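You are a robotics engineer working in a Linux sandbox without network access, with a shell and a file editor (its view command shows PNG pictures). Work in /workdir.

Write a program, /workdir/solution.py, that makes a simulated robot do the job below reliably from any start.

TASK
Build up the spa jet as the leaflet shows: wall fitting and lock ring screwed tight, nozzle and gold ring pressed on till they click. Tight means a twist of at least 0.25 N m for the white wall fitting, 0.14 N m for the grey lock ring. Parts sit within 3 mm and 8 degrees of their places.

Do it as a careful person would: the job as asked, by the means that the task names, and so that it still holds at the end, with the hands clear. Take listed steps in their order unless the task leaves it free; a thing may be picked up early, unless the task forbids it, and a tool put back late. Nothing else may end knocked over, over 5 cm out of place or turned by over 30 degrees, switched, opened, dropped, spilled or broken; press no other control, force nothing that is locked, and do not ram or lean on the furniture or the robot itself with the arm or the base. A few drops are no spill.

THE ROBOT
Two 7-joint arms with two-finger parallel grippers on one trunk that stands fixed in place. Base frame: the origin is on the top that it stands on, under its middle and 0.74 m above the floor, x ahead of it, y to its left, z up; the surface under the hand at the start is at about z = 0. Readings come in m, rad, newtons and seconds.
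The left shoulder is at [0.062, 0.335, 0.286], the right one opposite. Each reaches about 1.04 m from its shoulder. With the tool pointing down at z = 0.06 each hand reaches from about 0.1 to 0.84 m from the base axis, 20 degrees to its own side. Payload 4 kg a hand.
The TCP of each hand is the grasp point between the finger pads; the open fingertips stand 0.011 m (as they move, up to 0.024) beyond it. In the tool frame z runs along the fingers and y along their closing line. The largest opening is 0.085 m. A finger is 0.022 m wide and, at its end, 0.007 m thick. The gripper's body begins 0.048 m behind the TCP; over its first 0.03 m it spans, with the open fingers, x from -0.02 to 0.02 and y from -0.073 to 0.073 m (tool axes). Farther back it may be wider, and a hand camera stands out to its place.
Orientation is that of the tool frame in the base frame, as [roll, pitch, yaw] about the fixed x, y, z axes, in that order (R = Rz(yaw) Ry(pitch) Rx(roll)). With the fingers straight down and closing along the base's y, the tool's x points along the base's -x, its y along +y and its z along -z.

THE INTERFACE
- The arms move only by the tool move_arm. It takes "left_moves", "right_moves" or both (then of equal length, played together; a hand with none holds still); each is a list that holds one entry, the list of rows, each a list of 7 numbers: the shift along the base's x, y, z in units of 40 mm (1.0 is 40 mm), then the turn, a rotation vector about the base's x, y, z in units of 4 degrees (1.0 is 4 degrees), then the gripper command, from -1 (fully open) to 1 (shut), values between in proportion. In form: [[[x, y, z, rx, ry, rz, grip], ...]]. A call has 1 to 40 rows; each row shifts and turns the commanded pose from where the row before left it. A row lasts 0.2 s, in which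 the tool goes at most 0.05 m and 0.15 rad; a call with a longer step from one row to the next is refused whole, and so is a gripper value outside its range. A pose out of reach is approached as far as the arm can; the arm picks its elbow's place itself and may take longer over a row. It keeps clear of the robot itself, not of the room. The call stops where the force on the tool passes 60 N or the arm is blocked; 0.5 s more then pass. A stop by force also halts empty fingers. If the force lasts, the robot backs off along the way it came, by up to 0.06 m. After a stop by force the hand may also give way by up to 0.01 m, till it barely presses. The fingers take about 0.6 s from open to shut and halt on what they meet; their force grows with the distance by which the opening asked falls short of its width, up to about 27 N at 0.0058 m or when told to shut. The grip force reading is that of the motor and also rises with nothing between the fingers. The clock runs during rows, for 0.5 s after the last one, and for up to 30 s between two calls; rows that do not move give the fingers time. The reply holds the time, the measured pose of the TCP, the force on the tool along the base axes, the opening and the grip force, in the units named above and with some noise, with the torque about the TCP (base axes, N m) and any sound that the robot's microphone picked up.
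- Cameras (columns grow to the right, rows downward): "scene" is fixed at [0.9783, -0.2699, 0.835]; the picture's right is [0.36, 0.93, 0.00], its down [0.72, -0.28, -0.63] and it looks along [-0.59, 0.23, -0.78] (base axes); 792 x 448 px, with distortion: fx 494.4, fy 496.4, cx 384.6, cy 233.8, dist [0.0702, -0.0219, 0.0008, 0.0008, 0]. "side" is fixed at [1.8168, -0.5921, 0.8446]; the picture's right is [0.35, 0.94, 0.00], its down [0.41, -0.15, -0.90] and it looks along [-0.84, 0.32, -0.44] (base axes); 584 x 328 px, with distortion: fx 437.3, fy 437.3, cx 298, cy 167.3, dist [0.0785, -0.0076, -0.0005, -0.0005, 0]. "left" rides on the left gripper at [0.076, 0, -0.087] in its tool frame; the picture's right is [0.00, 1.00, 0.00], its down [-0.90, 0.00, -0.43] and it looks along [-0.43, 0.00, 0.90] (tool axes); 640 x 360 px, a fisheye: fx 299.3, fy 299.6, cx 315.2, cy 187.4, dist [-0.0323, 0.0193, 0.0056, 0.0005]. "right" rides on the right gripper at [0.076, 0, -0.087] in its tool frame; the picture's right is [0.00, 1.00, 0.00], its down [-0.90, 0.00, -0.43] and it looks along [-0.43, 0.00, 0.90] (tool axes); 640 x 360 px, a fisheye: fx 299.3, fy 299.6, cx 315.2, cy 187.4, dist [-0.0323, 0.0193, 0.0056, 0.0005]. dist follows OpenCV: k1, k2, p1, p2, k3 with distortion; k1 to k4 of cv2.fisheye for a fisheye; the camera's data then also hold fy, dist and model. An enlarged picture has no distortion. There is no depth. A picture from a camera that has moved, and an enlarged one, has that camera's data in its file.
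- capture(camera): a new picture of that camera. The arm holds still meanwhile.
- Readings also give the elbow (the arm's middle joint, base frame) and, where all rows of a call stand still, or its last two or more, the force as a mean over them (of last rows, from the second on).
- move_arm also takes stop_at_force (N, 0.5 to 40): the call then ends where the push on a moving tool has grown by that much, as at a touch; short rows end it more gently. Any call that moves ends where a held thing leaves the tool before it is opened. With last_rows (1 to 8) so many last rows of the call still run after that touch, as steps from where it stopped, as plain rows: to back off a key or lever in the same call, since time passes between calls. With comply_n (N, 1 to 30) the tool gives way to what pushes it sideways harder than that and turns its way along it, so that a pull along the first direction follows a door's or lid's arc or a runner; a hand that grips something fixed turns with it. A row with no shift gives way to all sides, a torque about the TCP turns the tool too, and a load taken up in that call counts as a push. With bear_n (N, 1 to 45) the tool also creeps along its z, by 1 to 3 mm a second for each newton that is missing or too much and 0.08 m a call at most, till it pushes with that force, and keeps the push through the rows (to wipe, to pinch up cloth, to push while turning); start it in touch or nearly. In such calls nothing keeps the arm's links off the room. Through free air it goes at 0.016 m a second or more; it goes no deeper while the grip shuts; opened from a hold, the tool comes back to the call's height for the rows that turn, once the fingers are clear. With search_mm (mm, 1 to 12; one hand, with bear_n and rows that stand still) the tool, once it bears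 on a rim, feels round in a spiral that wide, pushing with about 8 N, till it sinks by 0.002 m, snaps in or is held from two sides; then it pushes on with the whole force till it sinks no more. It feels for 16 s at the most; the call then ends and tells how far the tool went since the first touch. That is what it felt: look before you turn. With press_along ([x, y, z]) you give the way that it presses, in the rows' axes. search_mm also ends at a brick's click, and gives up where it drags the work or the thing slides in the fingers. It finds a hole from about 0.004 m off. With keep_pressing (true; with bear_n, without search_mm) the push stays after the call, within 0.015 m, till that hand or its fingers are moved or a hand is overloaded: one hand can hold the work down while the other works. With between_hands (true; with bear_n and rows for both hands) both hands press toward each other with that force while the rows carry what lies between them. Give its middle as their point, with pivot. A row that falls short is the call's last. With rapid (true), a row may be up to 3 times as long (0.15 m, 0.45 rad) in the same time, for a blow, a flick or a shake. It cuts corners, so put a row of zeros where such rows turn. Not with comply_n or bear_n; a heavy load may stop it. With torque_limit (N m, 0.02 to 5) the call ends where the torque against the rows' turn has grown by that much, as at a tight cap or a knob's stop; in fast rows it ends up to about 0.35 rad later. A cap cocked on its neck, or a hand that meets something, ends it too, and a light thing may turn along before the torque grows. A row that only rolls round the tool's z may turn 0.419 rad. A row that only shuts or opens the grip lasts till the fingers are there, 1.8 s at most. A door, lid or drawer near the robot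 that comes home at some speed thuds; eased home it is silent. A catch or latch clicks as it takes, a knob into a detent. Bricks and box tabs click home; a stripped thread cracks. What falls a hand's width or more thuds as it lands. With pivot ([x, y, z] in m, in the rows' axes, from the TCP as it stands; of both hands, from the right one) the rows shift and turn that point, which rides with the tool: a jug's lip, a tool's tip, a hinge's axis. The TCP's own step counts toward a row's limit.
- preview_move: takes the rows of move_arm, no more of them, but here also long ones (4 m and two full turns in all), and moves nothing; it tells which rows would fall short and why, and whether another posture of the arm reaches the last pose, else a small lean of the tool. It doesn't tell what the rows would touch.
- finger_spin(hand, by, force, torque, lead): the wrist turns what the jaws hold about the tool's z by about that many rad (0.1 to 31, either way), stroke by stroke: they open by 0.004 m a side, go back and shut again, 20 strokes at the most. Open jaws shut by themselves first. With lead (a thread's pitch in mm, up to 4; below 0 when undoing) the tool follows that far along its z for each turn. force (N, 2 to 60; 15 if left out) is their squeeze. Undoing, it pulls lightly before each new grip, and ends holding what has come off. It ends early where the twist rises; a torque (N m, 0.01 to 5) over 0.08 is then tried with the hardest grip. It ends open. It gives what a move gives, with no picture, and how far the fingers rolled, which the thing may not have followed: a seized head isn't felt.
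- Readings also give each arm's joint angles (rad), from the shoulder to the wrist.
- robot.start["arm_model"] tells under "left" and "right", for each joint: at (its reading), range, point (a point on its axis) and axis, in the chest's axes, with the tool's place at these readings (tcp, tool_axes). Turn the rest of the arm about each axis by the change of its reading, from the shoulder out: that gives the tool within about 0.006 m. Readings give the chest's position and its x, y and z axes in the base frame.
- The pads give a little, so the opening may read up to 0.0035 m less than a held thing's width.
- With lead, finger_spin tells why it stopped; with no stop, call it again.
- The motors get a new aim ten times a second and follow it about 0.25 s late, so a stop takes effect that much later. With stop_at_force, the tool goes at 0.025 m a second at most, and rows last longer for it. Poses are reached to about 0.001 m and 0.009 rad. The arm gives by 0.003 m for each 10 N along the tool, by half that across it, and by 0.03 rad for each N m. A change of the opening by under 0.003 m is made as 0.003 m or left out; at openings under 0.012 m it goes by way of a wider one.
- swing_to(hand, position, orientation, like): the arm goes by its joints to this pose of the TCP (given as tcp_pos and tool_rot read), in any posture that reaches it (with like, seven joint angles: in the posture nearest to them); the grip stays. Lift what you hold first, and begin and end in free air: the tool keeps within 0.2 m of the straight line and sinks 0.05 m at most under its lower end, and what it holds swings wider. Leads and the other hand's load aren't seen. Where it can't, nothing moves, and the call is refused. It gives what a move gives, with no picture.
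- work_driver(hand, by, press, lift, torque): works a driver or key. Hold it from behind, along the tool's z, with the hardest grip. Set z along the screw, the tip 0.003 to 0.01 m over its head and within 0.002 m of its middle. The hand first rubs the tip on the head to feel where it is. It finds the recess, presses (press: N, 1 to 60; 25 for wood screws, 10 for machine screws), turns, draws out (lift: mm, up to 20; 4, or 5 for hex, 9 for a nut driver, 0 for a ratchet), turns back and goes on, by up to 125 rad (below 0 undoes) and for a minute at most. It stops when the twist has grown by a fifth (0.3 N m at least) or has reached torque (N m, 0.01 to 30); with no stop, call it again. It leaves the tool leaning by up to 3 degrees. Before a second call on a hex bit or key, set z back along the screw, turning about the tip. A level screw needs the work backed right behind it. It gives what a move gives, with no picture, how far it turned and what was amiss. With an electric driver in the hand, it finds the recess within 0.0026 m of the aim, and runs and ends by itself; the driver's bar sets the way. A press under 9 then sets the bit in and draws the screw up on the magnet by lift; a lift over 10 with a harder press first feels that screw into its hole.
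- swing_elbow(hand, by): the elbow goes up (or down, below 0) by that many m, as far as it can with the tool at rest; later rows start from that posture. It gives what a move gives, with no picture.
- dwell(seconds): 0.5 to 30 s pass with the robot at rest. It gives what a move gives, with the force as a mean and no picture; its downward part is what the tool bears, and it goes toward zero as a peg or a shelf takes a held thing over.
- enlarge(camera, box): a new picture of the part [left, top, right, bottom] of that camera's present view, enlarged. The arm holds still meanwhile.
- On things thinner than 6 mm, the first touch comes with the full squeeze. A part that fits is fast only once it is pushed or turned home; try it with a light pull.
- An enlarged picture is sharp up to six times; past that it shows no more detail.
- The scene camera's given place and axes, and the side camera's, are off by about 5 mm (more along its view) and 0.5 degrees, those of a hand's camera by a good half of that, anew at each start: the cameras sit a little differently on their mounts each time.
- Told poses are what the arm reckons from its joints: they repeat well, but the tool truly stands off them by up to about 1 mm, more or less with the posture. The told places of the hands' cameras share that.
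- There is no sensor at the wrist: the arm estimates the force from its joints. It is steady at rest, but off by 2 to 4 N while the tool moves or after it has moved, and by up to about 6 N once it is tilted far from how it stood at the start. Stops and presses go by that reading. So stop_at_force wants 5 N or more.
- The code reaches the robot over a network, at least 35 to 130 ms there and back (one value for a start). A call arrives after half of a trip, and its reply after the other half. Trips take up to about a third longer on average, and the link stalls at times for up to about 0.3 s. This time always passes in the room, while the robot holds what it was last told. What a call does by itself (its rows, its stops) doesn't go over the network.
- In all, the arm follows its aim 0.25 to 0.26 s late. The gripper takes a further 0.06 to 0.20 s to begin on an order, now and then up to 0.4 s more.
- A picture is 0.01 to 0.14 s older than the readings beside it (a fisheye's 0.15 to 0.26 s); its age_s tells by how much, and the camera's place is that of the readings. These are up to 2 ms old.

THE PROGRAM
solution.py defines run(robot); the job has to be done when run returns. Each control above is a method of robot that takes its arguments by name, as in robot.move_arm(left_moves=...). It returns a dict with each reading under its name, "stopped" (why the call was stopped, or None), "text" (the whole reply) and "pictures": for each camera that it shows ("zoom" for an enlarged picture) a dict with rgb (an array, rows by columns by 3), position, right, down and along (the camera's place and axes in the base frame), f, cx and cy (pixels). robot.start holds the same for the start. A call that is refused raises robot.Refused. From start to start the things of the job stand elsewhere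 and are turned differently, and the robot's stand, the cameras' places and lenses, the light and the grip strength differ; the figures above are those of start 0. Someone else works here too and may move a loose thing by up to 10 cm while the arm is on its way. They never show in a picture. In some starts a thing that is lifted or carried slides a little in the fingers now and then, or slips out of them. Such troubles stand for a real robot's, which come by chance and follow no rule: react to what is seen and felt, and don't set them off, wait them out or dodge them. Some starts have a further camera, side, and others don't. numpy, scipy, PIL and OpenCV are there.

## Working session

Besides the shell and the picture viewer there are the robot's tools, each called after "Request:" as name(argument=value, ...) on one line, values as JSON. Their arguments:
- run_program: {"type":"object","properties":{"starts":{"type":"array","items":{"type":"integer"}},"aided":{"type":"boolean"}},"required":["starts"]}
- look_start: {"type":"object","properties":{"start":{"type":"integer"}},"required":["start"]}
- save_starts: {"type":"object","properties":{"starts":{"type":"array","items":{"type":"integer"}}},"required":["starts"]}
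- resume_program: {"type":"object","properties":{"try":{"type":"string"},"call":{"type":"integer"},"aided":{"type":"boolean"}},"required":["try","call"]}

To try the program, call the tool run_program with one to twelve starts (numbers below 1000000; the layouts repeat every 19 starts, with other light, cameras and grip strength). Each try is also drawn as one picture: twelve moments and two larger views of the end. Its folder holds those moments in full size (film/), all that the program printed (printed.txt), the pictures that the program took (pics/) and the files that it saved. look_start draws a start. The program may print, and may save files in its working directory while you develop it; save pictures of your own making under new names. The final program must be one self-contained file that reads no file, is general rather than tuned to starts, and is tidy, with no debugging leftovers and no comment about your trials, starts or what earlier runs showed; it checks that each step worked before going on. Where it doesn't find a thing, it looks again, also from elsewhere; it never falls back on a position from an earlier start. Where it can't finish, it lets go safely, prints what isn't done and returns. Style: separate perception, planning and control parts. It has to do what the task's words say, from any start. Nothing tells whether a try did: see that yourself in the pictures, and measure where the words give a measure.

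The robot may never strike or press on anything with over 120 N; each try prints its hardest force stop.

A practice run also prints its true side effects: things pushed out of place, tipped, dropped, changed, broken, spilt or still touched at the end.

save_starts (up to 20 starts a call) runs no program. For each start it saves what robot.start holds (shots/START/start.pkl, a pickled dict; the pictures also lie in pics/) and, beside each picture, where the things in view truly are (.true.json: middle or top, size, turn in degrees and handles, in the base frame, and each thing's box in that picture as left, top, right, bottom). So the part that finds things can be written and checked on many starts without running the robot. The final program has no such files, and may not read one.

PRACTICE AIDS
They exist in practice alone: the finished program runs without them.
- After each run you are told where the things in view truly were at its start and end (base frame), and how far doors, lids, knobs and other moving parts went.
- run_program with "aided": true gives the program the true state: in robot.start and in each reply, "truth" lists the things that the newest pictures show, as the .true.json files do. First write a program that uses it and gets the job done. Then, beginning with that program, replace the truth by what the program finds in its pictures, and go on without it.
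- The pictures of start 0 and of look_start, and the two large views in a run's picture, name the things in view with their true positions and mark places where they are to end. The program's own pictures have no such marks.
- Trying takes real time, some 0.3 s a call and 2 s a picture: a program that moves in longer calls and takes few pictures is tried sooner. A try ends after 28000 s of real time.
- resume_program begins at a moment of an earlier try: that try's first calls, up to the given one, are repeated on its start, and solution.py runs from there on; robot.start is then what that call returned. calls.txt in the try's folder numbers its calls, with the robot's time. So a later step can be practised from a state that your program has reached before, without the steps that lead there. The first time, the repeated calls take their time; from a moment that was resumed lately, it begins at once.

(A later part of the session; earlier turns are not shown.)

View /workdir/v/m0.png

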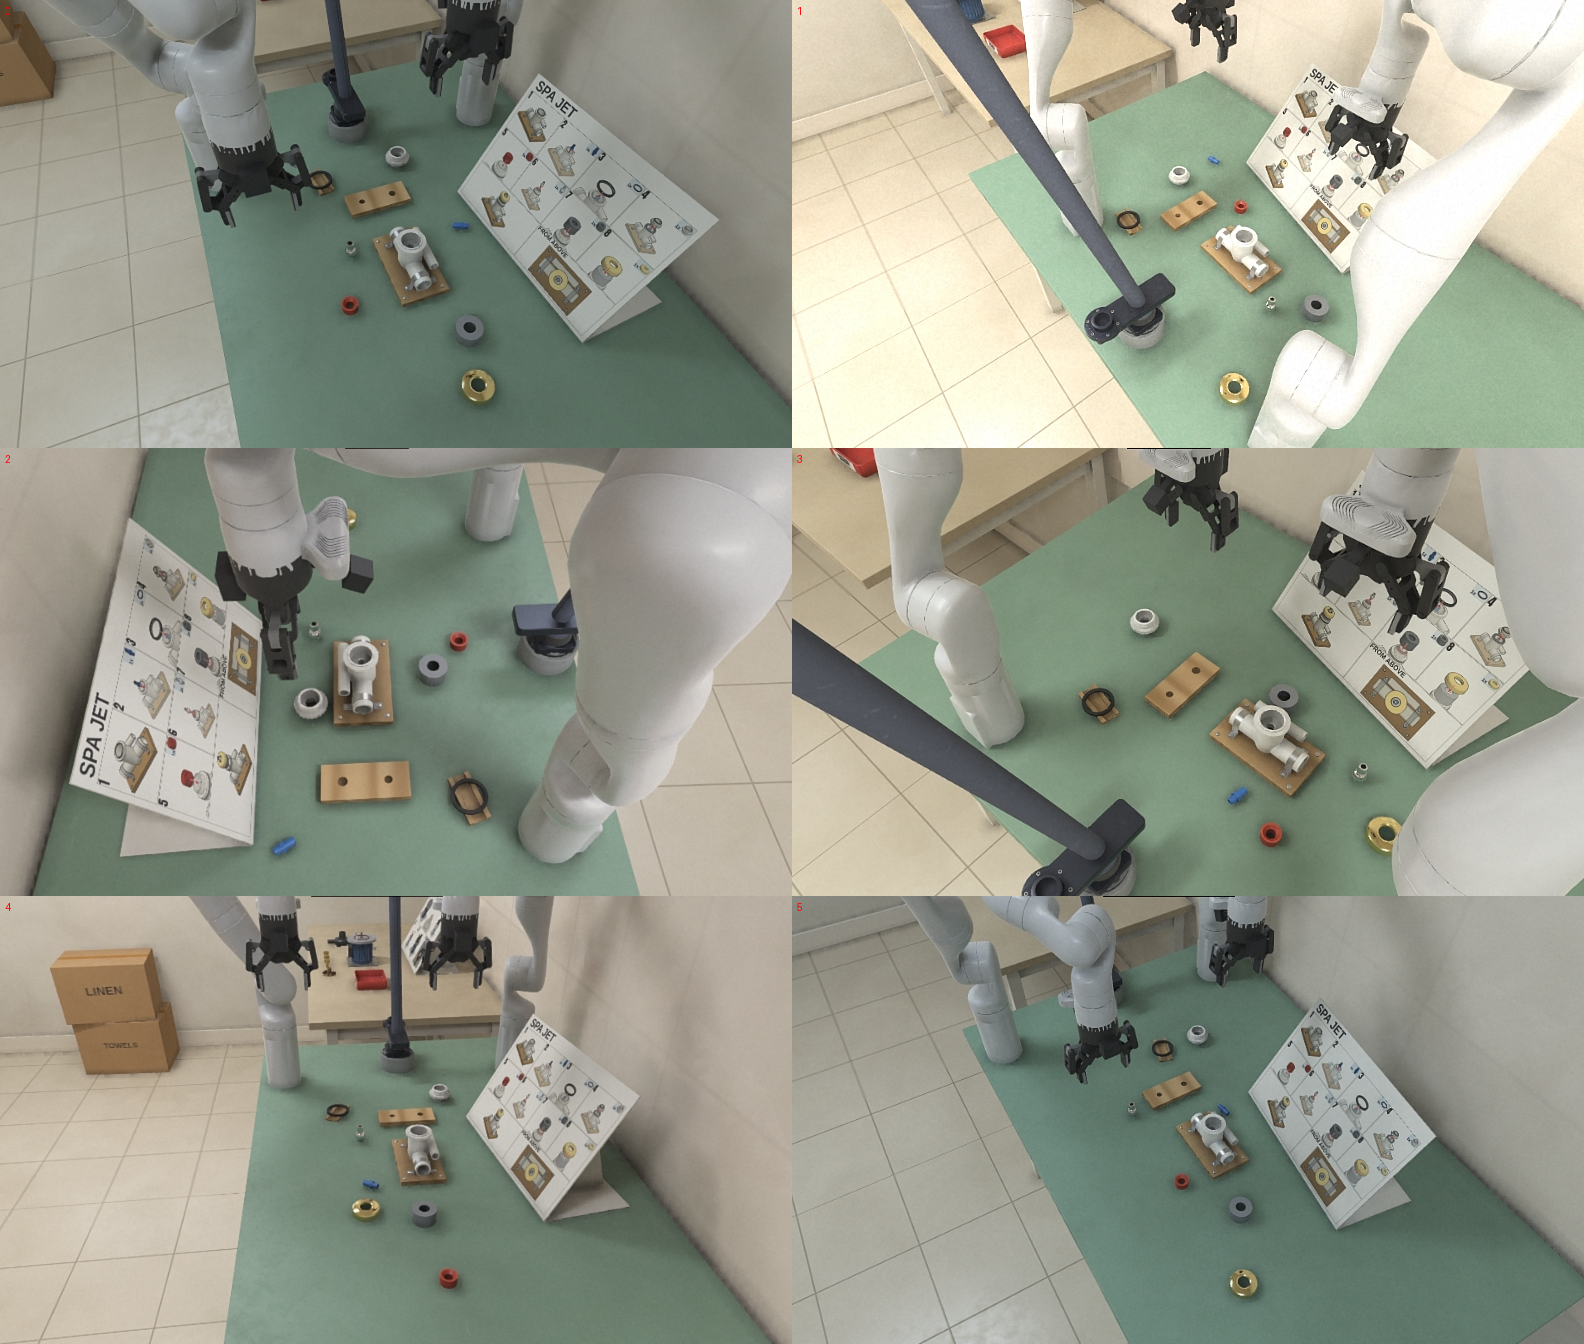

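View /workdir/v/m1.png

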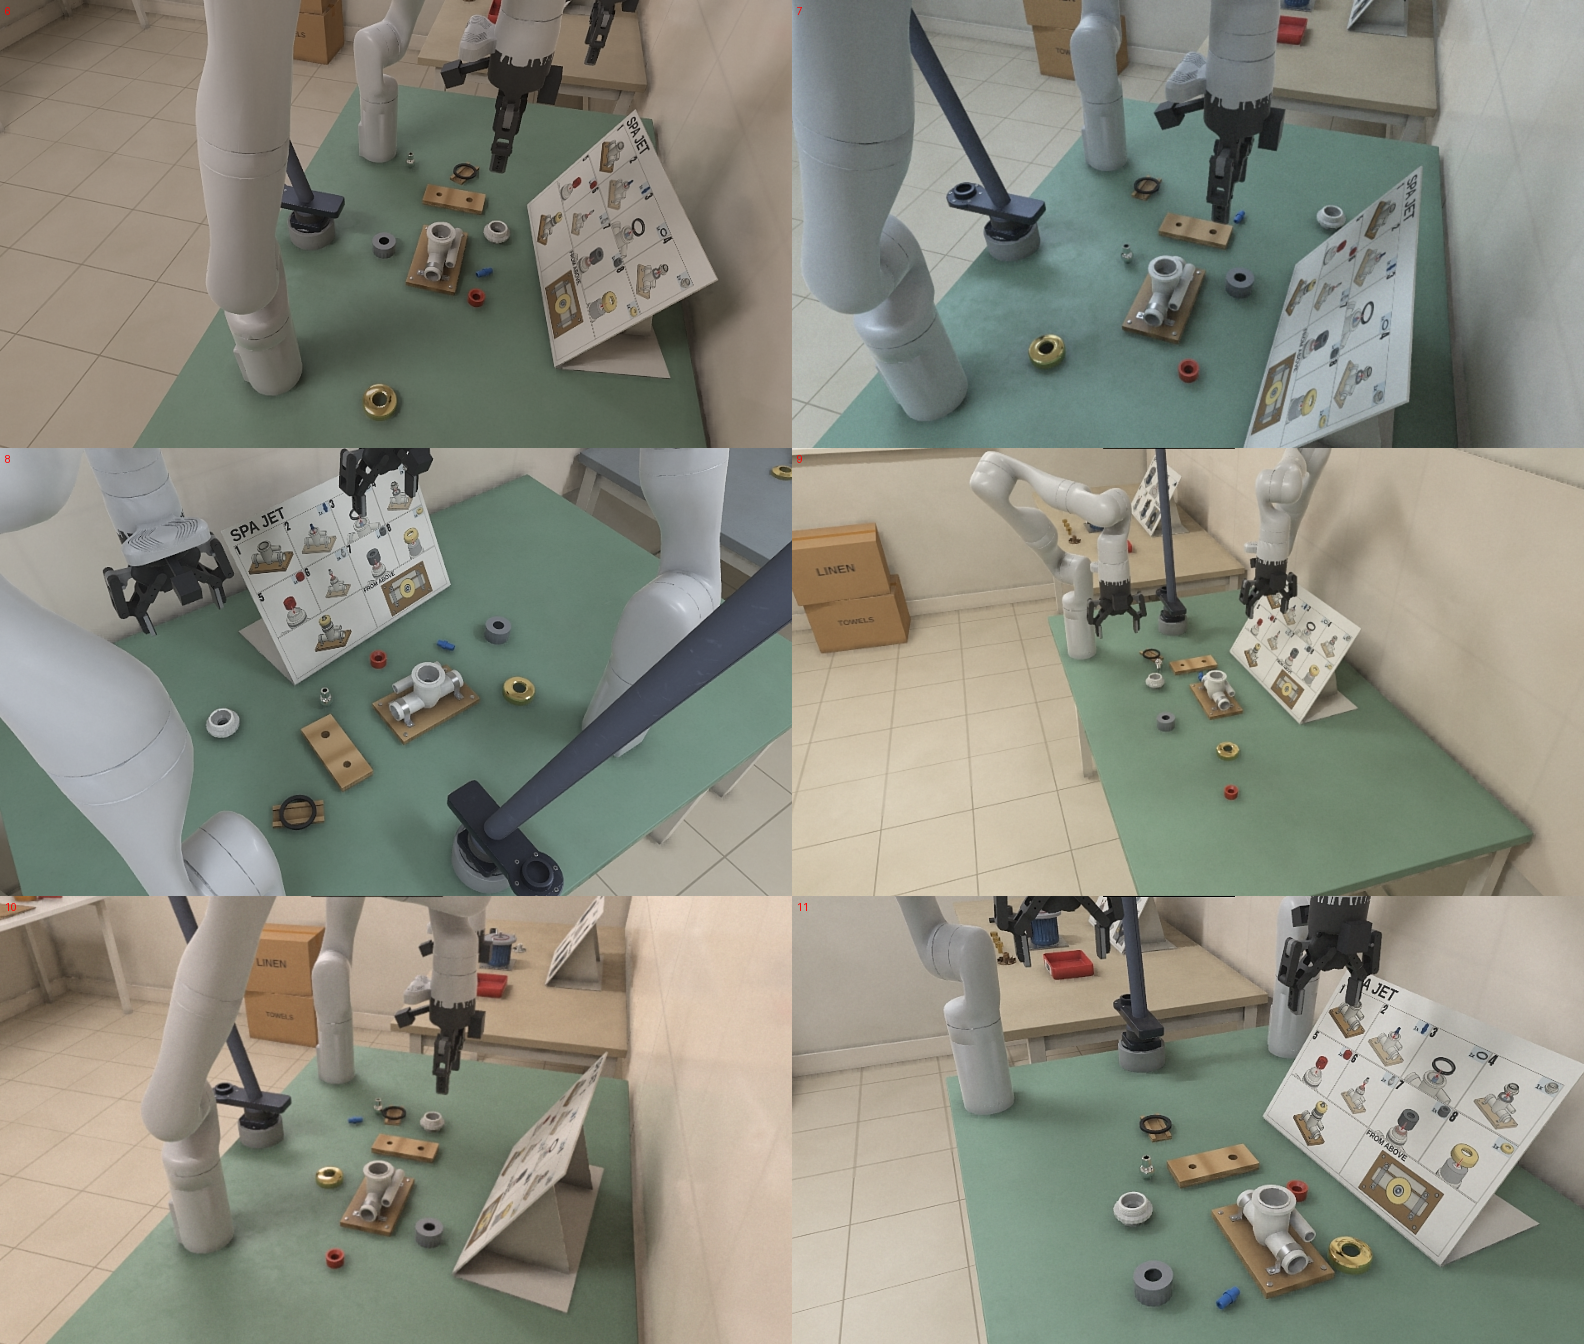

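View /workdir/v/m2.png

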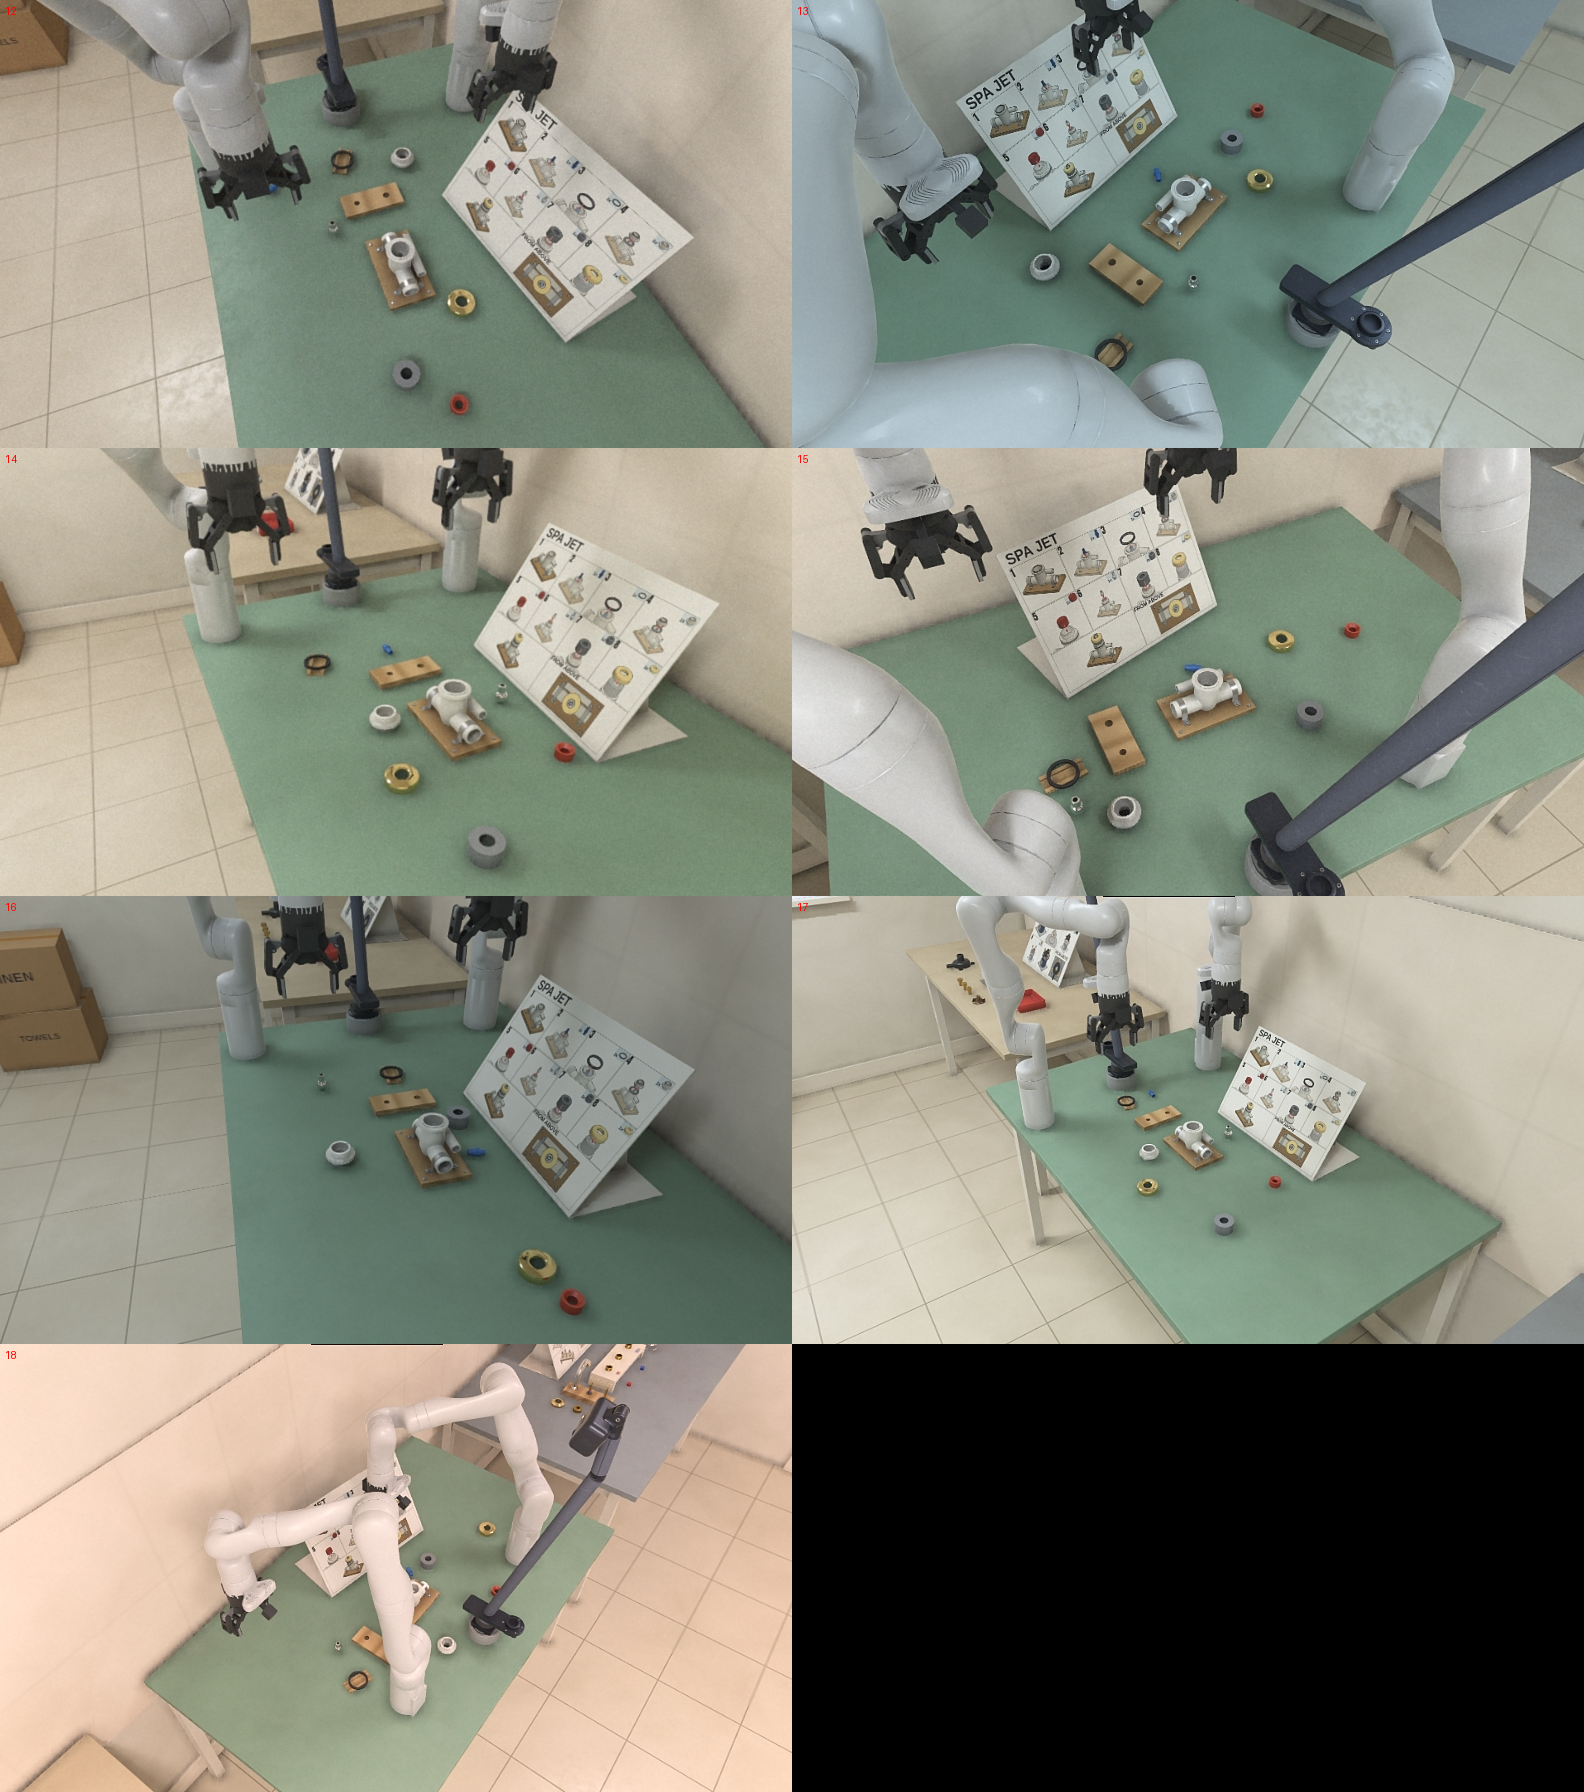

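```bash
cd /workdir; python3 -c "
import json,glob,pickle
for s in range(19):
    T={}
    for f in glob.glob(f'shots/{s}/pics/*.true.json'):
        for t in json.load(open(f))['things']: T[t['name']]=t
    st=pickle.load(open(f'shots/{s}/start.pkl','rb'))
    print('--',s,st['pictures']['scene']['position'],st['left_tcp_pos'],st['right_tcp_pos'],list(st['pictures']))
    print('  '+'; '.join(f\"{n.split()[-1]} {t['centre']} {t['size'][1:]} y{t['yaw']:.0f} t{t['tilt']}\" for n,t in sorted(T.items())).replace('0.','.').replace(', ',','))
"
```

```text
-- 0 [ 0.9783 -0.2699  0.835 ] [0.3631, 0.0984, 0.349] [0.4739, -0.2662, 0.2982] ['scene', 'right', 'left', 'side']
  gasket [.157,-.121,.011] [.058,.005] y10 t0; nozzle [.396,.126,.009] [.017,.034] y-115 t90; ring [.726,-.006,.009] [.058,.018] y83 t0; ring [.631,.025,.015] [.05,.029] y102 t0; block [.26,-.016,.008] [.14,.015] y0 t0; seat [.501,-.16,.009] [.032,.018] y-139 t0; eyeball [.382,-.119,.021] [.025,.042] y43 t0; leaflet [.498,.283,.133] [.193,.265] y6 t0; fitting [.156,.074,.018] [.057,.035] y-98 t0
-- 1 [-0.2338 -0.4075  0.8527] [0.4387, 0.3215, 0.3314] [0.4497, -0.0947, 0.2764] ['scene', 'right', 'left', 'side']
  gasket [.144,.258,.011] [.058,.005] y-96 t0; nozzle [.462,.298,.009] [.017,.034] y-80 t90; rest [.144,.258,.004] [.036,.008] y-96 t0; ring [.06,-.217,.009] [.058,.018] y84 t0; ring [.311,-.198,.015] [.05,.029] y19 t0; block [.284,.19,.008] [.14,.015] y-90 t0; seat [.396,.116,.009] [.032,.018] y67 t0; eyeball [.241,-.136,.021] [.025,.042] y-42 t0; leaflet [.577,.01,.133] [.193,.265] y-103 t0; fitting [.339,.299,.018] [.057,.035] y74 t0
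-- 2 [0.3207 0.6109 0.883 ] [0.4111, 0.2064, 0.3463] [0.4228, -0.181, 0.3541] ['scene', 'right', 'left', 'side']
  gasket [.174,.272,.011] [.058,.005] y-71 t0; nozzle [.457,.335,.009] [.017,.034] y-151 t90; rest [.174,.272,.004] [.036,.008] y-71 t0; ring [.363,-.357,.009] [.058,.018] y27 t0; ring [.209,.038,.015] [.05,.029] y86 t0; block [.334,.24,.008] [.14,.015] y-90 t0; seat [.155,-.025,.009] [.032,.018] y-178 t0; eyeball [.417,-.054,.021] [.025,.042] y-28 t0; leaflet [.607,.122,.133] [.193,.265] y-88 t0; fitting [.422,.098,.018] [.057,.035] y12 t0
-- 3 [-0.1497 -0.2848  0.8828] [0.4176, 0.1921, 0.2773] [0.358, -0.1161, 0.3733] ['scene', 'right', 'left', 'side']
  gasket [.203,.225,.011] [.058,.005] y-100 t0; nozzle [.228,-.072,.009] [.017,.034] y-9 t90; rest [.203,.225,.004] [.036,.008] y-100 t0; ring [.328,-.278,.009] [.058,.018] y98 t0; ring [.422,-.018,.015] [.05,.029] y-49 t0; block [.334,.14,.008] [.14,.015] y-90 t0; seat [.211,-.15,.009] [.032,.018] y-6 t0; eyeball [.387,-.195,.021] [.025,.042] y89 t0; leaflet [.627,-.095,.133] [.193,.265] y-107 t0; fitting [.391,.291,.018] [.057,.035] y-56 t0
-- 4 [ 1.6387 -0.221   0.8088] [0.3684, 0.0756, 0.3719] [0.3566, -0.2907, 0.378] ['scene', 'right', 'left', 'side']
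  gasket [.26,-.188,.011] [.058,.005] y-26 t0; nozzle [.582,-.131,.009] [.017,.034] y-120 t90; rest [.26,-.188,.004] [.036,.008] y-26 t0; ring [.665,-.149,.009] [.058,.018] y-166 t0; ring [.699,-.035,.015] [.05,.029] y65 t0; block [.31,-.016,.008] [.14,.015] y0 t0; seat [.871,-.02,.009] [.032,.018] y150 t0; eyeball [.395,-.14,.021] [.025,.042] y23 t0; leaflet [.512,.264,.133] [.193,.265] y9 t0; fitting [.213,.089,.018] [.057,.035] y-62 t0
-- 5 [ 1.2889 -0.5223  1.1954] [0.4379, 0.1387, 0.3308] [0.496, -0.2226, 0.2816] ['scene', 'right', 'left', 'side']
  gasket [.27,.037,.011] [.058,.005] y-17 t0; nozzle [.529,.064,.009] [.017,.034] y8 t90; rest [.27,.037,.004] [.036,.008] y-17 t0; ring [.927,-.148,.009] [.058,.018] y70 t0; ring [.787,-.061,.015] [.05,.029] y-165 t0; block [.41,-.016,.008] [.14,.015] y0 t0; seat [.657,-.133,.009] [.032,.018] y99 t0; eyeball [.423,-.136,.021] [.025,.042] y-21 t0; leaflet [.73,.218,.133] [.193,.265] y-8 t0; fitting [.281,.14,.018] [.057,.035] y102 t0
-- 6 [ 0.3612 -0.7087  0.8056] [0.5032, 0.3751, 0.3154] [0.3658, -0.09, 0.3722] ['scene', 'right', 'left', 'side']
  gasket [.293,.298,.011] [.058,.005] y-114 t0; nozzle [.383,-.015,.009] [.017,.034] y-141 t90; rest [.293,.298,.004] [.036,.008] y-114 t0; ring [.252,-.339,.009] [.058,.018] y2 t0; ring [.166,-.004,.015] [.05,.029] y144 t0; block [.284,.19,.008] [.14,.015] y-90 t0; seat [.376,-.085,.009] [.032,.018] y-76 t0; eyeball [.154,.29,.021] [.025,.042] y2 t0; leaflet [.585,.031,.133] [.193,.265] y-79 t0; fitting [.394,.097,.018] [.057,.035] y153 t0
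-- 7 [ 0.5487 -0.6703  0.7437] [0.3895, 0.2439, 0.3716] [0.446, -0.1125, 0.3135] ['scene', 'right', 'left', 'side']
  gasket [.188,.25,.011] [.058,.005] y-96 t0; nozzle [.409,.209,.009] [.017,.034] y-102 t90; rest [.188,.25,.004] [.036,.008] y-96 t0; ring [.187,-.216,.009] [.058,.018] y126 t0; ring [.452,.019,.015] [.05,.029] y127 t0; block [.334,.14,.008] [.14,.015] y-90 t0; seat [.417,-.184,.009] [.032,.018] y-149 t0; eyeball [.232,.022,.021] [.025,.042] y-128 t0; leaflet [.628,-.106,.133] [.193,.265] y-92 t0; fitting [.589,.252,.018] [.057,.035] y167 t0
-- 8 [-0.2221  0.3274  0.846 ] [0.3986, 0.2294, 0.3128] [0.4439, -0.12, 0.3331] ['scene', 'right', 'left', 'side']
  gasket [.219,.198,.011] [.058,.005] y-117 t0; nozzle [.376,-.216,.009] [.017,.034] y-151 t90; rest [.219,.198,.004] [.036,.008] y-117 t0; ring [.211,-.257,.009] [.058,.018] y93 t0; ring [.347,-.322,.015] [.05,.029] y88 t0; block [.284,.09,.008] [.14,.015] y-90 t0; seat [.418,-.084,.009] [.032,.018] y-172 t0; eyeball [.386,.051,.021] [.025,.042] y7 t0; leaflet [.582,-.116,.133] [.193,.265] y-82 t0; fitting [.438,.227,.018] [.057,.035] y-151 t0
-- 9 [ 1.7908 -0.5759  1.0184] [0.5379, 0.078, 0.3127] [0.4584, -0.2938, 0.2792] ['scene', 'right', 'left', 'side']
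  gasket [.157,-.123,.011] [.058,.005] y23 t0; nozzle [.332,-.017,.009] [.017,.034] y160 t90; rest [.157,-.123,.004] [.036,.008] y23 t0; ring [.681,-.073,.009] [.058,.018] y143 t0; ring [.522,-.189,.015] [.05,.029] y-79 t0; block [.26,-.016,.008] [.14,.015] y0 t0; seat [.825,-.123,.009] [.032,.018] y10 t0; eyeball [.229,-.12,.012] [.025,.042] y-109 t103; leaflet [.414,.239,.133] [.193,.265] y5 t0; fitting [.326,-.161,.018] [.057,.035] y-47 t0
-- 10 [ 0.6309 -1.0373  0.7759] [0.4085, 0.2111, 0.302] [0.4489, -0.0977, 0.2765] ['scene', 'right', 'left', 'side']
  gasket [.268,.174,.011] [.058,.005] y-82 t0; nozzle [.188,.118,.009] [.017,.034] y29 t90; rest [.268,.174,.004] [.036,.008] y-82 t0; ring [.211,-.108,.009] [.058,.018] y-108 t0; ring [.453,-.218,.015] [.05,.029] y8 t0; block [.334,.04,.008] [.14,.015] y-90 t0; seat [.31,-.324,.009] [.032,.018] y36 t0; eyeball [.228,.172,.021] [.025,.042] y76 t0; leaflet [.633,-.098,.133] [.193,.265] y-97 t0; fitting [.37,.147,.018] [.057,.035] y-58 t0
-- 11 [ 1.1518 -0.3727  0.606 ] [0.4392, 0.1345, 0.2779] [0.4007, -0.225, 0.375] ['scene', 'right', 'left', 'side']
  gasket [.263,-.063,.011] [.058,.005] y-3 t0; nozzle [.672,-.113,.009] [.017,.034] y-66 t90; rest [.263,-.063,.004] [.036,.008] y-3 t0; ring [.662,.073,.009] [.058,.018] y60 t0; ring [.621,-.195,.015] [.05,.029] y8 t0; block [.41,-.016,.008] [.14,.015] y0 t0; seat [.519,.076,.009] [.032,.018] y106 t0; eyeball [.395,-.126,.021] [.025,.042] y38 t0; leaflet [.5,.251,.133] [.193,.265] y5 t0; fitting [.48,-.176,.018] [.057,.035] y-89 t0
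-- 12 [ 0.9448 -0.2073  0.8944] [0.4111, 0.2054, 0.3082] [0.4886, -0.2388, 0.324] ['scene', 'right', 'left', 'side']
  gasket [.167,-.046,.011] [.058,.005] y-28 t0; nozzle [.198,-.23,.009] [.017,.034] y-58 t90; ring [.618,.075,.009] [.058,.018] y-73 t0; ring [.72,-.084,.015] [.05,.029] y-158 t0; block [.31,-.016,.008] [.14,.015] y0 t0; seat [.798,-.011,.009] [.032,.018] y-94 t0; eyeball [.362,-.124,.021] [.025,.042] y-141 t0; leaflet [.532,.286,.133] [.193,.265] y12 t0; fitting [.217,.095,.018] [.057,.035] y-106 t0
-- 13 [-0.0364  0.435   0.8823] [0.4312, 0.3321, 0.3036] [0.5365, -0.0892, 0.2762] ['scene', 'right', 'left', 'side']
  gasket [.248,.278,.011] [.058,.005] y-91 t0; nozzle [.441,-.09,.009] [.017,.034] y139 t90; rest [.248,.278,.004] [.036,.008] y-91 t0; ring [.253,-.214,.009] [.058,.018] y-117 t0; ring [.363,-.264,.015] [.05,.029] y-6 t0; block [.334,.14,.008] [.14,.015] y-90 t0; seat [.375,-.39,.009] [.032,.018] y-44 t0; eyeball [.214,.08,.021] [.025,.042] y15 t0; leaflet [.619,-.053,.133] [.193,.265] y-91 t0; fitting [.465,.229,.018] [.057,.035] y-148 t0
-- 14 [ 1.2674 -0.4626  0.6169] [0.4515, 0.0862, 0.3252] [0.4415, -0.3172, 0.3104] ['scene', 'right', 'left', 'side']
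  gasket [.296,-.171,.011] [.058,.005] y-26 t0; nozzle [.308,-.01,.009] [.017,.034] y1 t90; rest [.296,-.171,.004] [.036,.008] y-26 t0; ring [.691,-.165,.009] [.058,.018] y30 t0; ring [.868,-.123,.015] [.05,.029] y-153 t0; block [.41,-.016,.008] [.14,.015] y0 t0; seat [.752,.113,.009] [.032,.018] y98 t0; eyeball [.577,.107,.021] [.025,.042] y133 t0; leaflet [.586,.261,.133] [.193,.265] y-4 t0; fitting [.549,-.128,.018] [.057,.035] y119 t0
-- 15 [-0.2516  0.2925  0.8608] [0.4399, 0.3195, 0.3655] [0.4543, -0.0692, 0.3785] ['scene', 'right', 'left', 'side']
  gasket [.304,.251,.011] [.058,.005] y-84 t0; nozzle [.433,-.071,.009] [.017,.034] y63 t90; rest [.304,.251,.004] [.036,.008] y-84 t0; ring [.419,-.28,.009] [.058,.018] y53 t0; ring [.22,-.214,.015] [.05,.029] y159 t0; block [.334,.14,.008] [.14,.015] y-90 t0; seat [.378,-.437,.009] [.032,.018] y32 t0; eyeball [.229,.25,.021] [.025,.042] y-113 t0; leaflet [.622,.015,.133] [.193,.265] y-74 t0; fitting [.185,.182,.018] [.057,.035] y171 t0
-- 16 [ 1.3696 -0.3448  0.6706] [0.4409, 0.1299, 0.3304] [0.4112, -0.2054, 0.2908] ['scene', 'right', 'left', 'side']
  gasket [.28,-.003,.011] [.058,.005] y-5 t0; nozzle [.623,.071,.009] [.017,.034] y-107 t90; rest [.28,-.003,.004] [.036,.008] y-5 t0; ring [.906,.044,.009] [.058,.018] y164 t0; ring [.51,.077,.015] [.05,.029] y45 t0; block [.41,-.016,.008] [.14,.015] y0 t0; seat [.978,.06,.009] [.032,.018] y103 t0; eyeball [.299,-.178,.021] [.025,.042] y68 t0; leaflet [.611,.239,.133] [.193,.265] y2 t0; fitting [.568,-.191,.018] [.057,.035] y1 t0
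-- 17 [ 1.6168 -0.867   1.0784] [0.4535, 0.0746, 0.3636] [0.4028, -0.2228, 0.3824] ['scene', 'right', 'left', 'side']
  gasket [.121,-.051,.011] [.058,.005] y-10 t0; nozzle [.127,.045,.009] [.017,.034] y-11 t90; ring [.528,-.221,.009] [.058,.018] y-155 t0; ring [.761,-.141,.015] [.05,.029] y-68 t0; block [.26,-.016,.008] [.14,.015] y0 t0; seat [.704,.08,.009] [.032,.018] y99 t0; eyeball [.46,.108,.021] [.025,.042] y-116 t0; leaflet [.541,.265,.133] [.193,.265] y1 t0; fitting [.41,-.142,.018] [.057,.035] y-82 t0
-- 18 [-0.3654  1.0053  1.589 ] [0.4, 0.5216, 0.3401] [0.3758, 0.0201, 0.2954] ['scene', 'right', 'left', 'side']
  gasket [.204,.366,.011] [.058,.005] y-108 t0; nozzle [.314,-.051,.009] [.017,.034] y-31 t90; rest [.204,.366,.004] [.036,.008] y-108 t0; ring [.204,-.363,.009] [.058,.018] y169 t0; ring [.287,-.118,.015] [.05,.029] y102 t0; block [.234,.24,.008] [.14,.015] y-90 t0; seat [.042,-.148,.009] [.032,.018] y-141 t0; eyeball [.316,.318,.021] [.025,.042] y78 t0; leaflet [.514,-.044,.133] [.193,.265] y-100 t0; fitting [.059,.121,.018] [.057,.035] y58 t0
```

```bash
cd /workdir; cat > solution.py <<'EOF'
import numpy as np, pickle
def run(robot):
    print([a for a in dir(robot) if not a.startswith('_')])
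    r=robot.enlarge(camera='scene',box=[460,60,600,200]); print(r['text']); print({k:v for k,v in r['pictures']['zoom'].items() if k!='rgb'}, r['pictures']['zoom']['rgb'].shape)
    robot.enlarge(camera='scene',box=[580,130,720,270])
    robot.enlarge(camera='scene',box=[455,140,595,280])
    robot.enlarge(camera='scene',box=[520,200,660,340])
    robot.enlarge(camera='scene',box=[350,210,470,310])
    robot.enlarge(camera='left',box=[360,50,600,200])
    robot.enlarge(camera='left',box=[180,100,320,220])
    r=robot.capture(camera='left'); print(r['text']); print(r.keys())
    r=robot.move_arm(left_moves=[[[0,0,0.5,0,0,0,-1]]]); print(r['text']); print(r.keys(), r['pictures'].keys())
    r=robot.preview_move(left_moves=[[[15,0,-7,0,0,0,-1]]]); print(r['text']); print(r)
    r=robot.dwell(seconds=0.5); print(r)
EOF
```

```text
(no output)
```

Request:
run_program(starts=[0], aided=true)

```text
start 0: the program ran to its end; ended at 3 s after 11 calls; force stops 0; side effects: none; picture: runs/002_start0/film.png
truly, at the start (base frame, m): black gasket middle [0.157, -0.121, 0.011], turned 10.0 degrees; red ball seat middle [0.501, -0.16, 0.009], turned -139.0 degrees; silver eyeball middle [0.382, -0.119, 0.021], turned 43.0 degrees; blue nozzle middle [0.396, 0.126, 0.009], turned -115.0 degrees; white wall fitting middle [0.156, 0.074, 0.018], turned -98.0 degrees; grey lock ring middle [0.631, 0.025, 0.015], turned 102.0 degrees; gold face ring middle [0.726, -0.006, 0.009], turned 83.0 degrees; spa jet leaflet middle [0.498, 0.283, 0.133], turned 6.0 degrees; jet parts block middle [0.26, -0.016, 0.008], turned 0.0 degrees
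truly, at the end (base frame, m): black gasket middle [0.157, -0.121, 0.011], turned 10.0 degrees; red ball seat middle [0.501, -0.16, 0.009], turned -139.0 degrees; silver eyeball middle [0.382, -0.119, 0.021], turned 43.0 degrees; blue nozzle middle [0.396, 0.126, 0.009], turned -115.0 degrees; white wall fitting middle [0.156, 0.074, 0.018], turned -98.0 degrees; grey lock ring middle [0.631, 0.025, 0.015], turned 102.0 degrees; gold face ring middle [0.726, -0.006, 0.009], turned 83.0 degrees; spa jet leaflet middle [0.498, 0.283, 0.133], turned 6.0 degrees; jet parts block middle [0.26, -0.016, 0.008], turned 0.0 degrees
ight_torque: [0.01, 0.06, 0.01]\nright_gripper_width: 0.0852\nright_gripper_force: 0.0\nright_joint angles: [-0.621, 0.569, -1.276, 1.534, 0.546, 1.445, 2.461]\nright_elbow: [0.234, -0.467, 0.644]\nchest position: [0.0001, 0.0001, 0.2858]\nchest axes: [[1.0, 0.0, 0.0], [0.0, 1.0, 0.0], [0.0, 0.0, 1.0]]', 'time_s': 3.2, 'left_tcp_pos': [0.3628, 0.0985, 0.369], 'left_tool_rot': [-3.14, 0.0, 3.14], 'left_contact_force': [-1.5, 1.2, -0.5], 'left_mean force': [-1.45, 1.18, -0.44], 'left_torque': [-0.36, -0.39, -0.18], 'left_gripper_width': 0.0852, 'left_gripper_force': 0.0, 'left_joint angles': [0.358, 0.182, -0.36, 1.471, 0.063, 1.501, 2.428], 'left_elbow': [0.131, 0.3101, 0.6998], 'right_tcp_pos': [0.4739, -0.2662, 0.2982], 'right_tool_rot': [-3.142, 0.0, 3.14], 'right_contact_force': [0.2, 0.0, -0.1], 'right_mean force': [0.03, 0.09, -0.05], 'right_torque': [0.01, 0.06, 0.01], 'right_gripper_width': 0.0852, 'right_gripper_force': 0.0, 'right_joint angles': [-0.621, 0.569, -1.276, 1.534, 0.546, 1.445, 2.461], 'right_elbow': [0.234, -0.467, 0.644], 'chest position': [0.0001, 0.0001, 0.2858], 'chest axes': [[1.0, 0.0, 0.0], [0.0, 1.0, 0.0], [0.0, 0.0, 1.0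]], 'truth': [{'name': 'black gasket', 'centre': [0.157, -0.121, 0.011], 'size': [0.058, 0.058, 0.005], 'yaw': 10.0, 'tilt': 0, 'foot_top_z': [0.008, 0.013]}, {'name': 'red ball seat', 'centre': [0.501, -0.16, 0.009], 'size': [0.032, 0.032, 0.018], 'yaw': -139.0, 'tilt': 0, 'foot_top_z': [0.0, 0.018]}, {'name': 'silver eyeball', 'centre': [0.382, -0.119, 0.021], 'size': [0.025, 0.025, 0.042], 'yaw': 43.0, 'tilt': 0, 'foot_top_z': [0.0, 0.042]}, {'name': 'blue nozzle', 'centre': [0.396, 0.126, 0.009], 'size': [0.017, 0.017, 0.034], 'yaw': -115.0, 'tilt': 90, 'foot_top_z': [0.0, 0.017]}, {'name': 'white wall fitting', 'centre': [0.156, 0.074, 0.018], 'size': [0.057, 0.057, 0.035], 'yaw': -98.0, 'tilt': 0, 'foot_top_z': [0.0, 0.035]}, {'name': 'grey lock ring', 'centre': [0.631, 0.025, 0.015], 'size': [0.05, 0.05, 0.029], 'yaw': 102.0, 'tilt': 0, 'foot_top_z': [0.0, 0.029]}, {'name': 'gold face ring', 'centre': [0.726, -0.006, 0.009], 'size': [0.058, 0.058, 0.018], 'yaw': 83.0, 'tilt': 0, 'foot_top_z': [0.0, 0.018]}, {'name': 'spa jet leaflet', 'centre': [0.498, 0.283, 0.133], 'size': [0.42, 0.193, 0.265], 'yaw': 6.0, 'tilt': 0, 'foot_top_z': [0.0, 0.265]}, {'name': 'jet parts block', 'centre': [0.26, -0.016, 0.008], 'size': [0.06, 0.14, 0.015], 'yaw': 0.0, 'tilt': 0, 'foot_top_z': [0.0, 0.015]}], 'pictures': {}}
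```

```bash
cd /workdir; ls -R runs/002_start0 | head -50; cat runs/002_start0/calls.txt; cut -c1-400 runs/002_start0/printed.txt | grep -v -e '^right' -e '^chest' | head -70
```

```text
runs/002_start0:
calls.txt
film
film.png
pics
printed.txt
solution.py

runs/002_start0/film:
00_0s.png
01_0s.png
02_0s.png
03_0s.png
04_0s.png
05_0s.png
06_3s.png
07_3s.png
08_3s.png
09_3s.png
10_3s.png
11_3s.png

runs/002_start0/pics:
000_left.json
000_left.png
000_right.json
000_right.png
000_scene.json
000_scene.png
000_side.json
000_side.png
001_zoom.json
001_zoom.png
002_zoom.json
002_zoom.png
003_zoom.json
003_zoom.png
004_zoom.json
004_zoom.png
005_zoom.json
005_zoom.png
006_zoom.json
006_zoom.png
007_zoom.json
007_zoom.png
008_left.json
008_left.png
1 0.1 s enlarge
2 0.2 s enlarge
3 0.4 s enlarge
4 0.5 s enlarge
5 0.7 s enlarge
6 0.8 s enlarge
7 0.9 s enlarge
8 1.1 s capture
9 1.9 s move_arm
10 2.0 s preview_move
11 3.2 s dwell
['Refused', 'start']
3.23 times; it has an f, cx and cy of its own
{'position': array([ 0.9783, -0.2699,  0.835 ]), 'right': array([0.3568, 0.9342, 0.    ]), 'down': array([ 0.724 , -0.2765, -0.632 ]), 'along': array([-0.5904,  0.2255, -0.775 ]), 'f': 1599.0, 'cx': -68.5, 'cy': 554.6, 'age_s': 0.046} (447, 792, 3)
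taken
dict_keys(['stopped', 'text', 'taken', 'truth', 'pictures'])
time_s: 1.9
left_tcp_pos: [0.3627, 0.0985, 0.3694]
left_tool_rot: [-3.14, 0.0, 3.14]
left_contact_force: [-1.5, 1.1, -0.5]
left_torque: [-0.36, -0.39, -0.18]
left_gripper_width: 0.0852
left_gripper_force: 0.0
left_joint angles: [0.356, 0.18, -0.36, 1.471, 0.061, 1.499, 2.428]
left_elbow: [0.13, 0.3099, 0.7001]
left joints allow a turn about the tool's z of: [0.698, -5.585]
dict_keys(['stopped', 'text', 'time_s', 'left_tcp_pos', 'left_tool_rot', 'left_contact_force', 'left_torque', 'left_gripper_width', 'left_gripper_force', 'left_joint angles', 'left_elbow', 'right_tcp_pos', 'right_tool_rot', 'right_contact_force', 'right_torque', 'right_gripper_width', 'right_gripper_force', 'right_joint angles', 'right_elbow', "left joints allow a turn about the tool's z of", 'che
left hand would fall short: row 1 (row 1: joint 4 at its end (1 is at the shoulder); short by 0.265 m and 0.0 rad; no clear posture reaches the last pose from here)
{'stopped': None, 'text': 'left hand would fall short: row 1 (row 1: joint 4 at its end (1 is at the shoulder); short by 0.265 m and 0.0 rad; no clear posture reaches the last pose from here)', 'left hand would fall short': 'row 1 (row 1: joint 4 at its end (1 is at the shoulder); short by 0.265 m and 0.0 rad; no clear posture reaches the last pose from here)', 'truth': [{'name': 'black gasket', '
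{'stopped': None, 'text': 'time_s: 3.2\nleft_tcp_pos: [0.3628, 0.0985, 0.369]\nleft_tool_rot: [-3.14, 0.0, 3.14]\nleft_contact_force: [-1.5, 1.2, -0.5]\nleft_mean force: [-1.45, 1.18, -0.44]\nleft_torque: [-0.36, -0.39, -0.18]\nleft_gripper_width: 0.0852\nleft_gripper_force: 0.0\nleft_joint angles: [0.358, 0.182, -0.36, 1.471, 0.063, 1.501, 2.428]\nleft_elbow: [0.131, 0.3101, 0.6998]\nright_tcp_po
```

```bash
cd /workdir; cat > mont.py <<'EOF'
import sys
from PIL import Image, ImageDraw
def mont(files,out,cols=2,scale=1.0,labels=None):
    ims=[Image.open(f).convert('RGB') if isinstance(f,str) else Image.fromarray(f) for f in files]
    ims=[i.resize((int(i.width*scale),int(i.height*scale)),Image.LANCZOS) for i in ims]
    w=max(i.width for i in ims);h=max(i.height for i in ims)
    W=Image.new('RGB',(w*cols,h*((len(ims)+cols-1)//cols)))
    for k,i in enumerate(ims):
        lab=labels[k] if labels else (files[k][-28:] if isinstance(files[k],str) else str(k))
        ImageDraw.Draw(i).text((3,3),lab,fill=(255,0,255))
        W.paste(i,((k%cols)*w,(k//cols)*h))
    W.save(out)
if __name__=='__main__':
    mont(sys.argv[4:],sys.argv[1],int(sys.argv[2]),float(sys.argv[3]))
EOF
python3 mont.py v/a.png 2 1 runs/002_start0/pics/00[1-7]_zoom.png
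```

```text
(no output)
```

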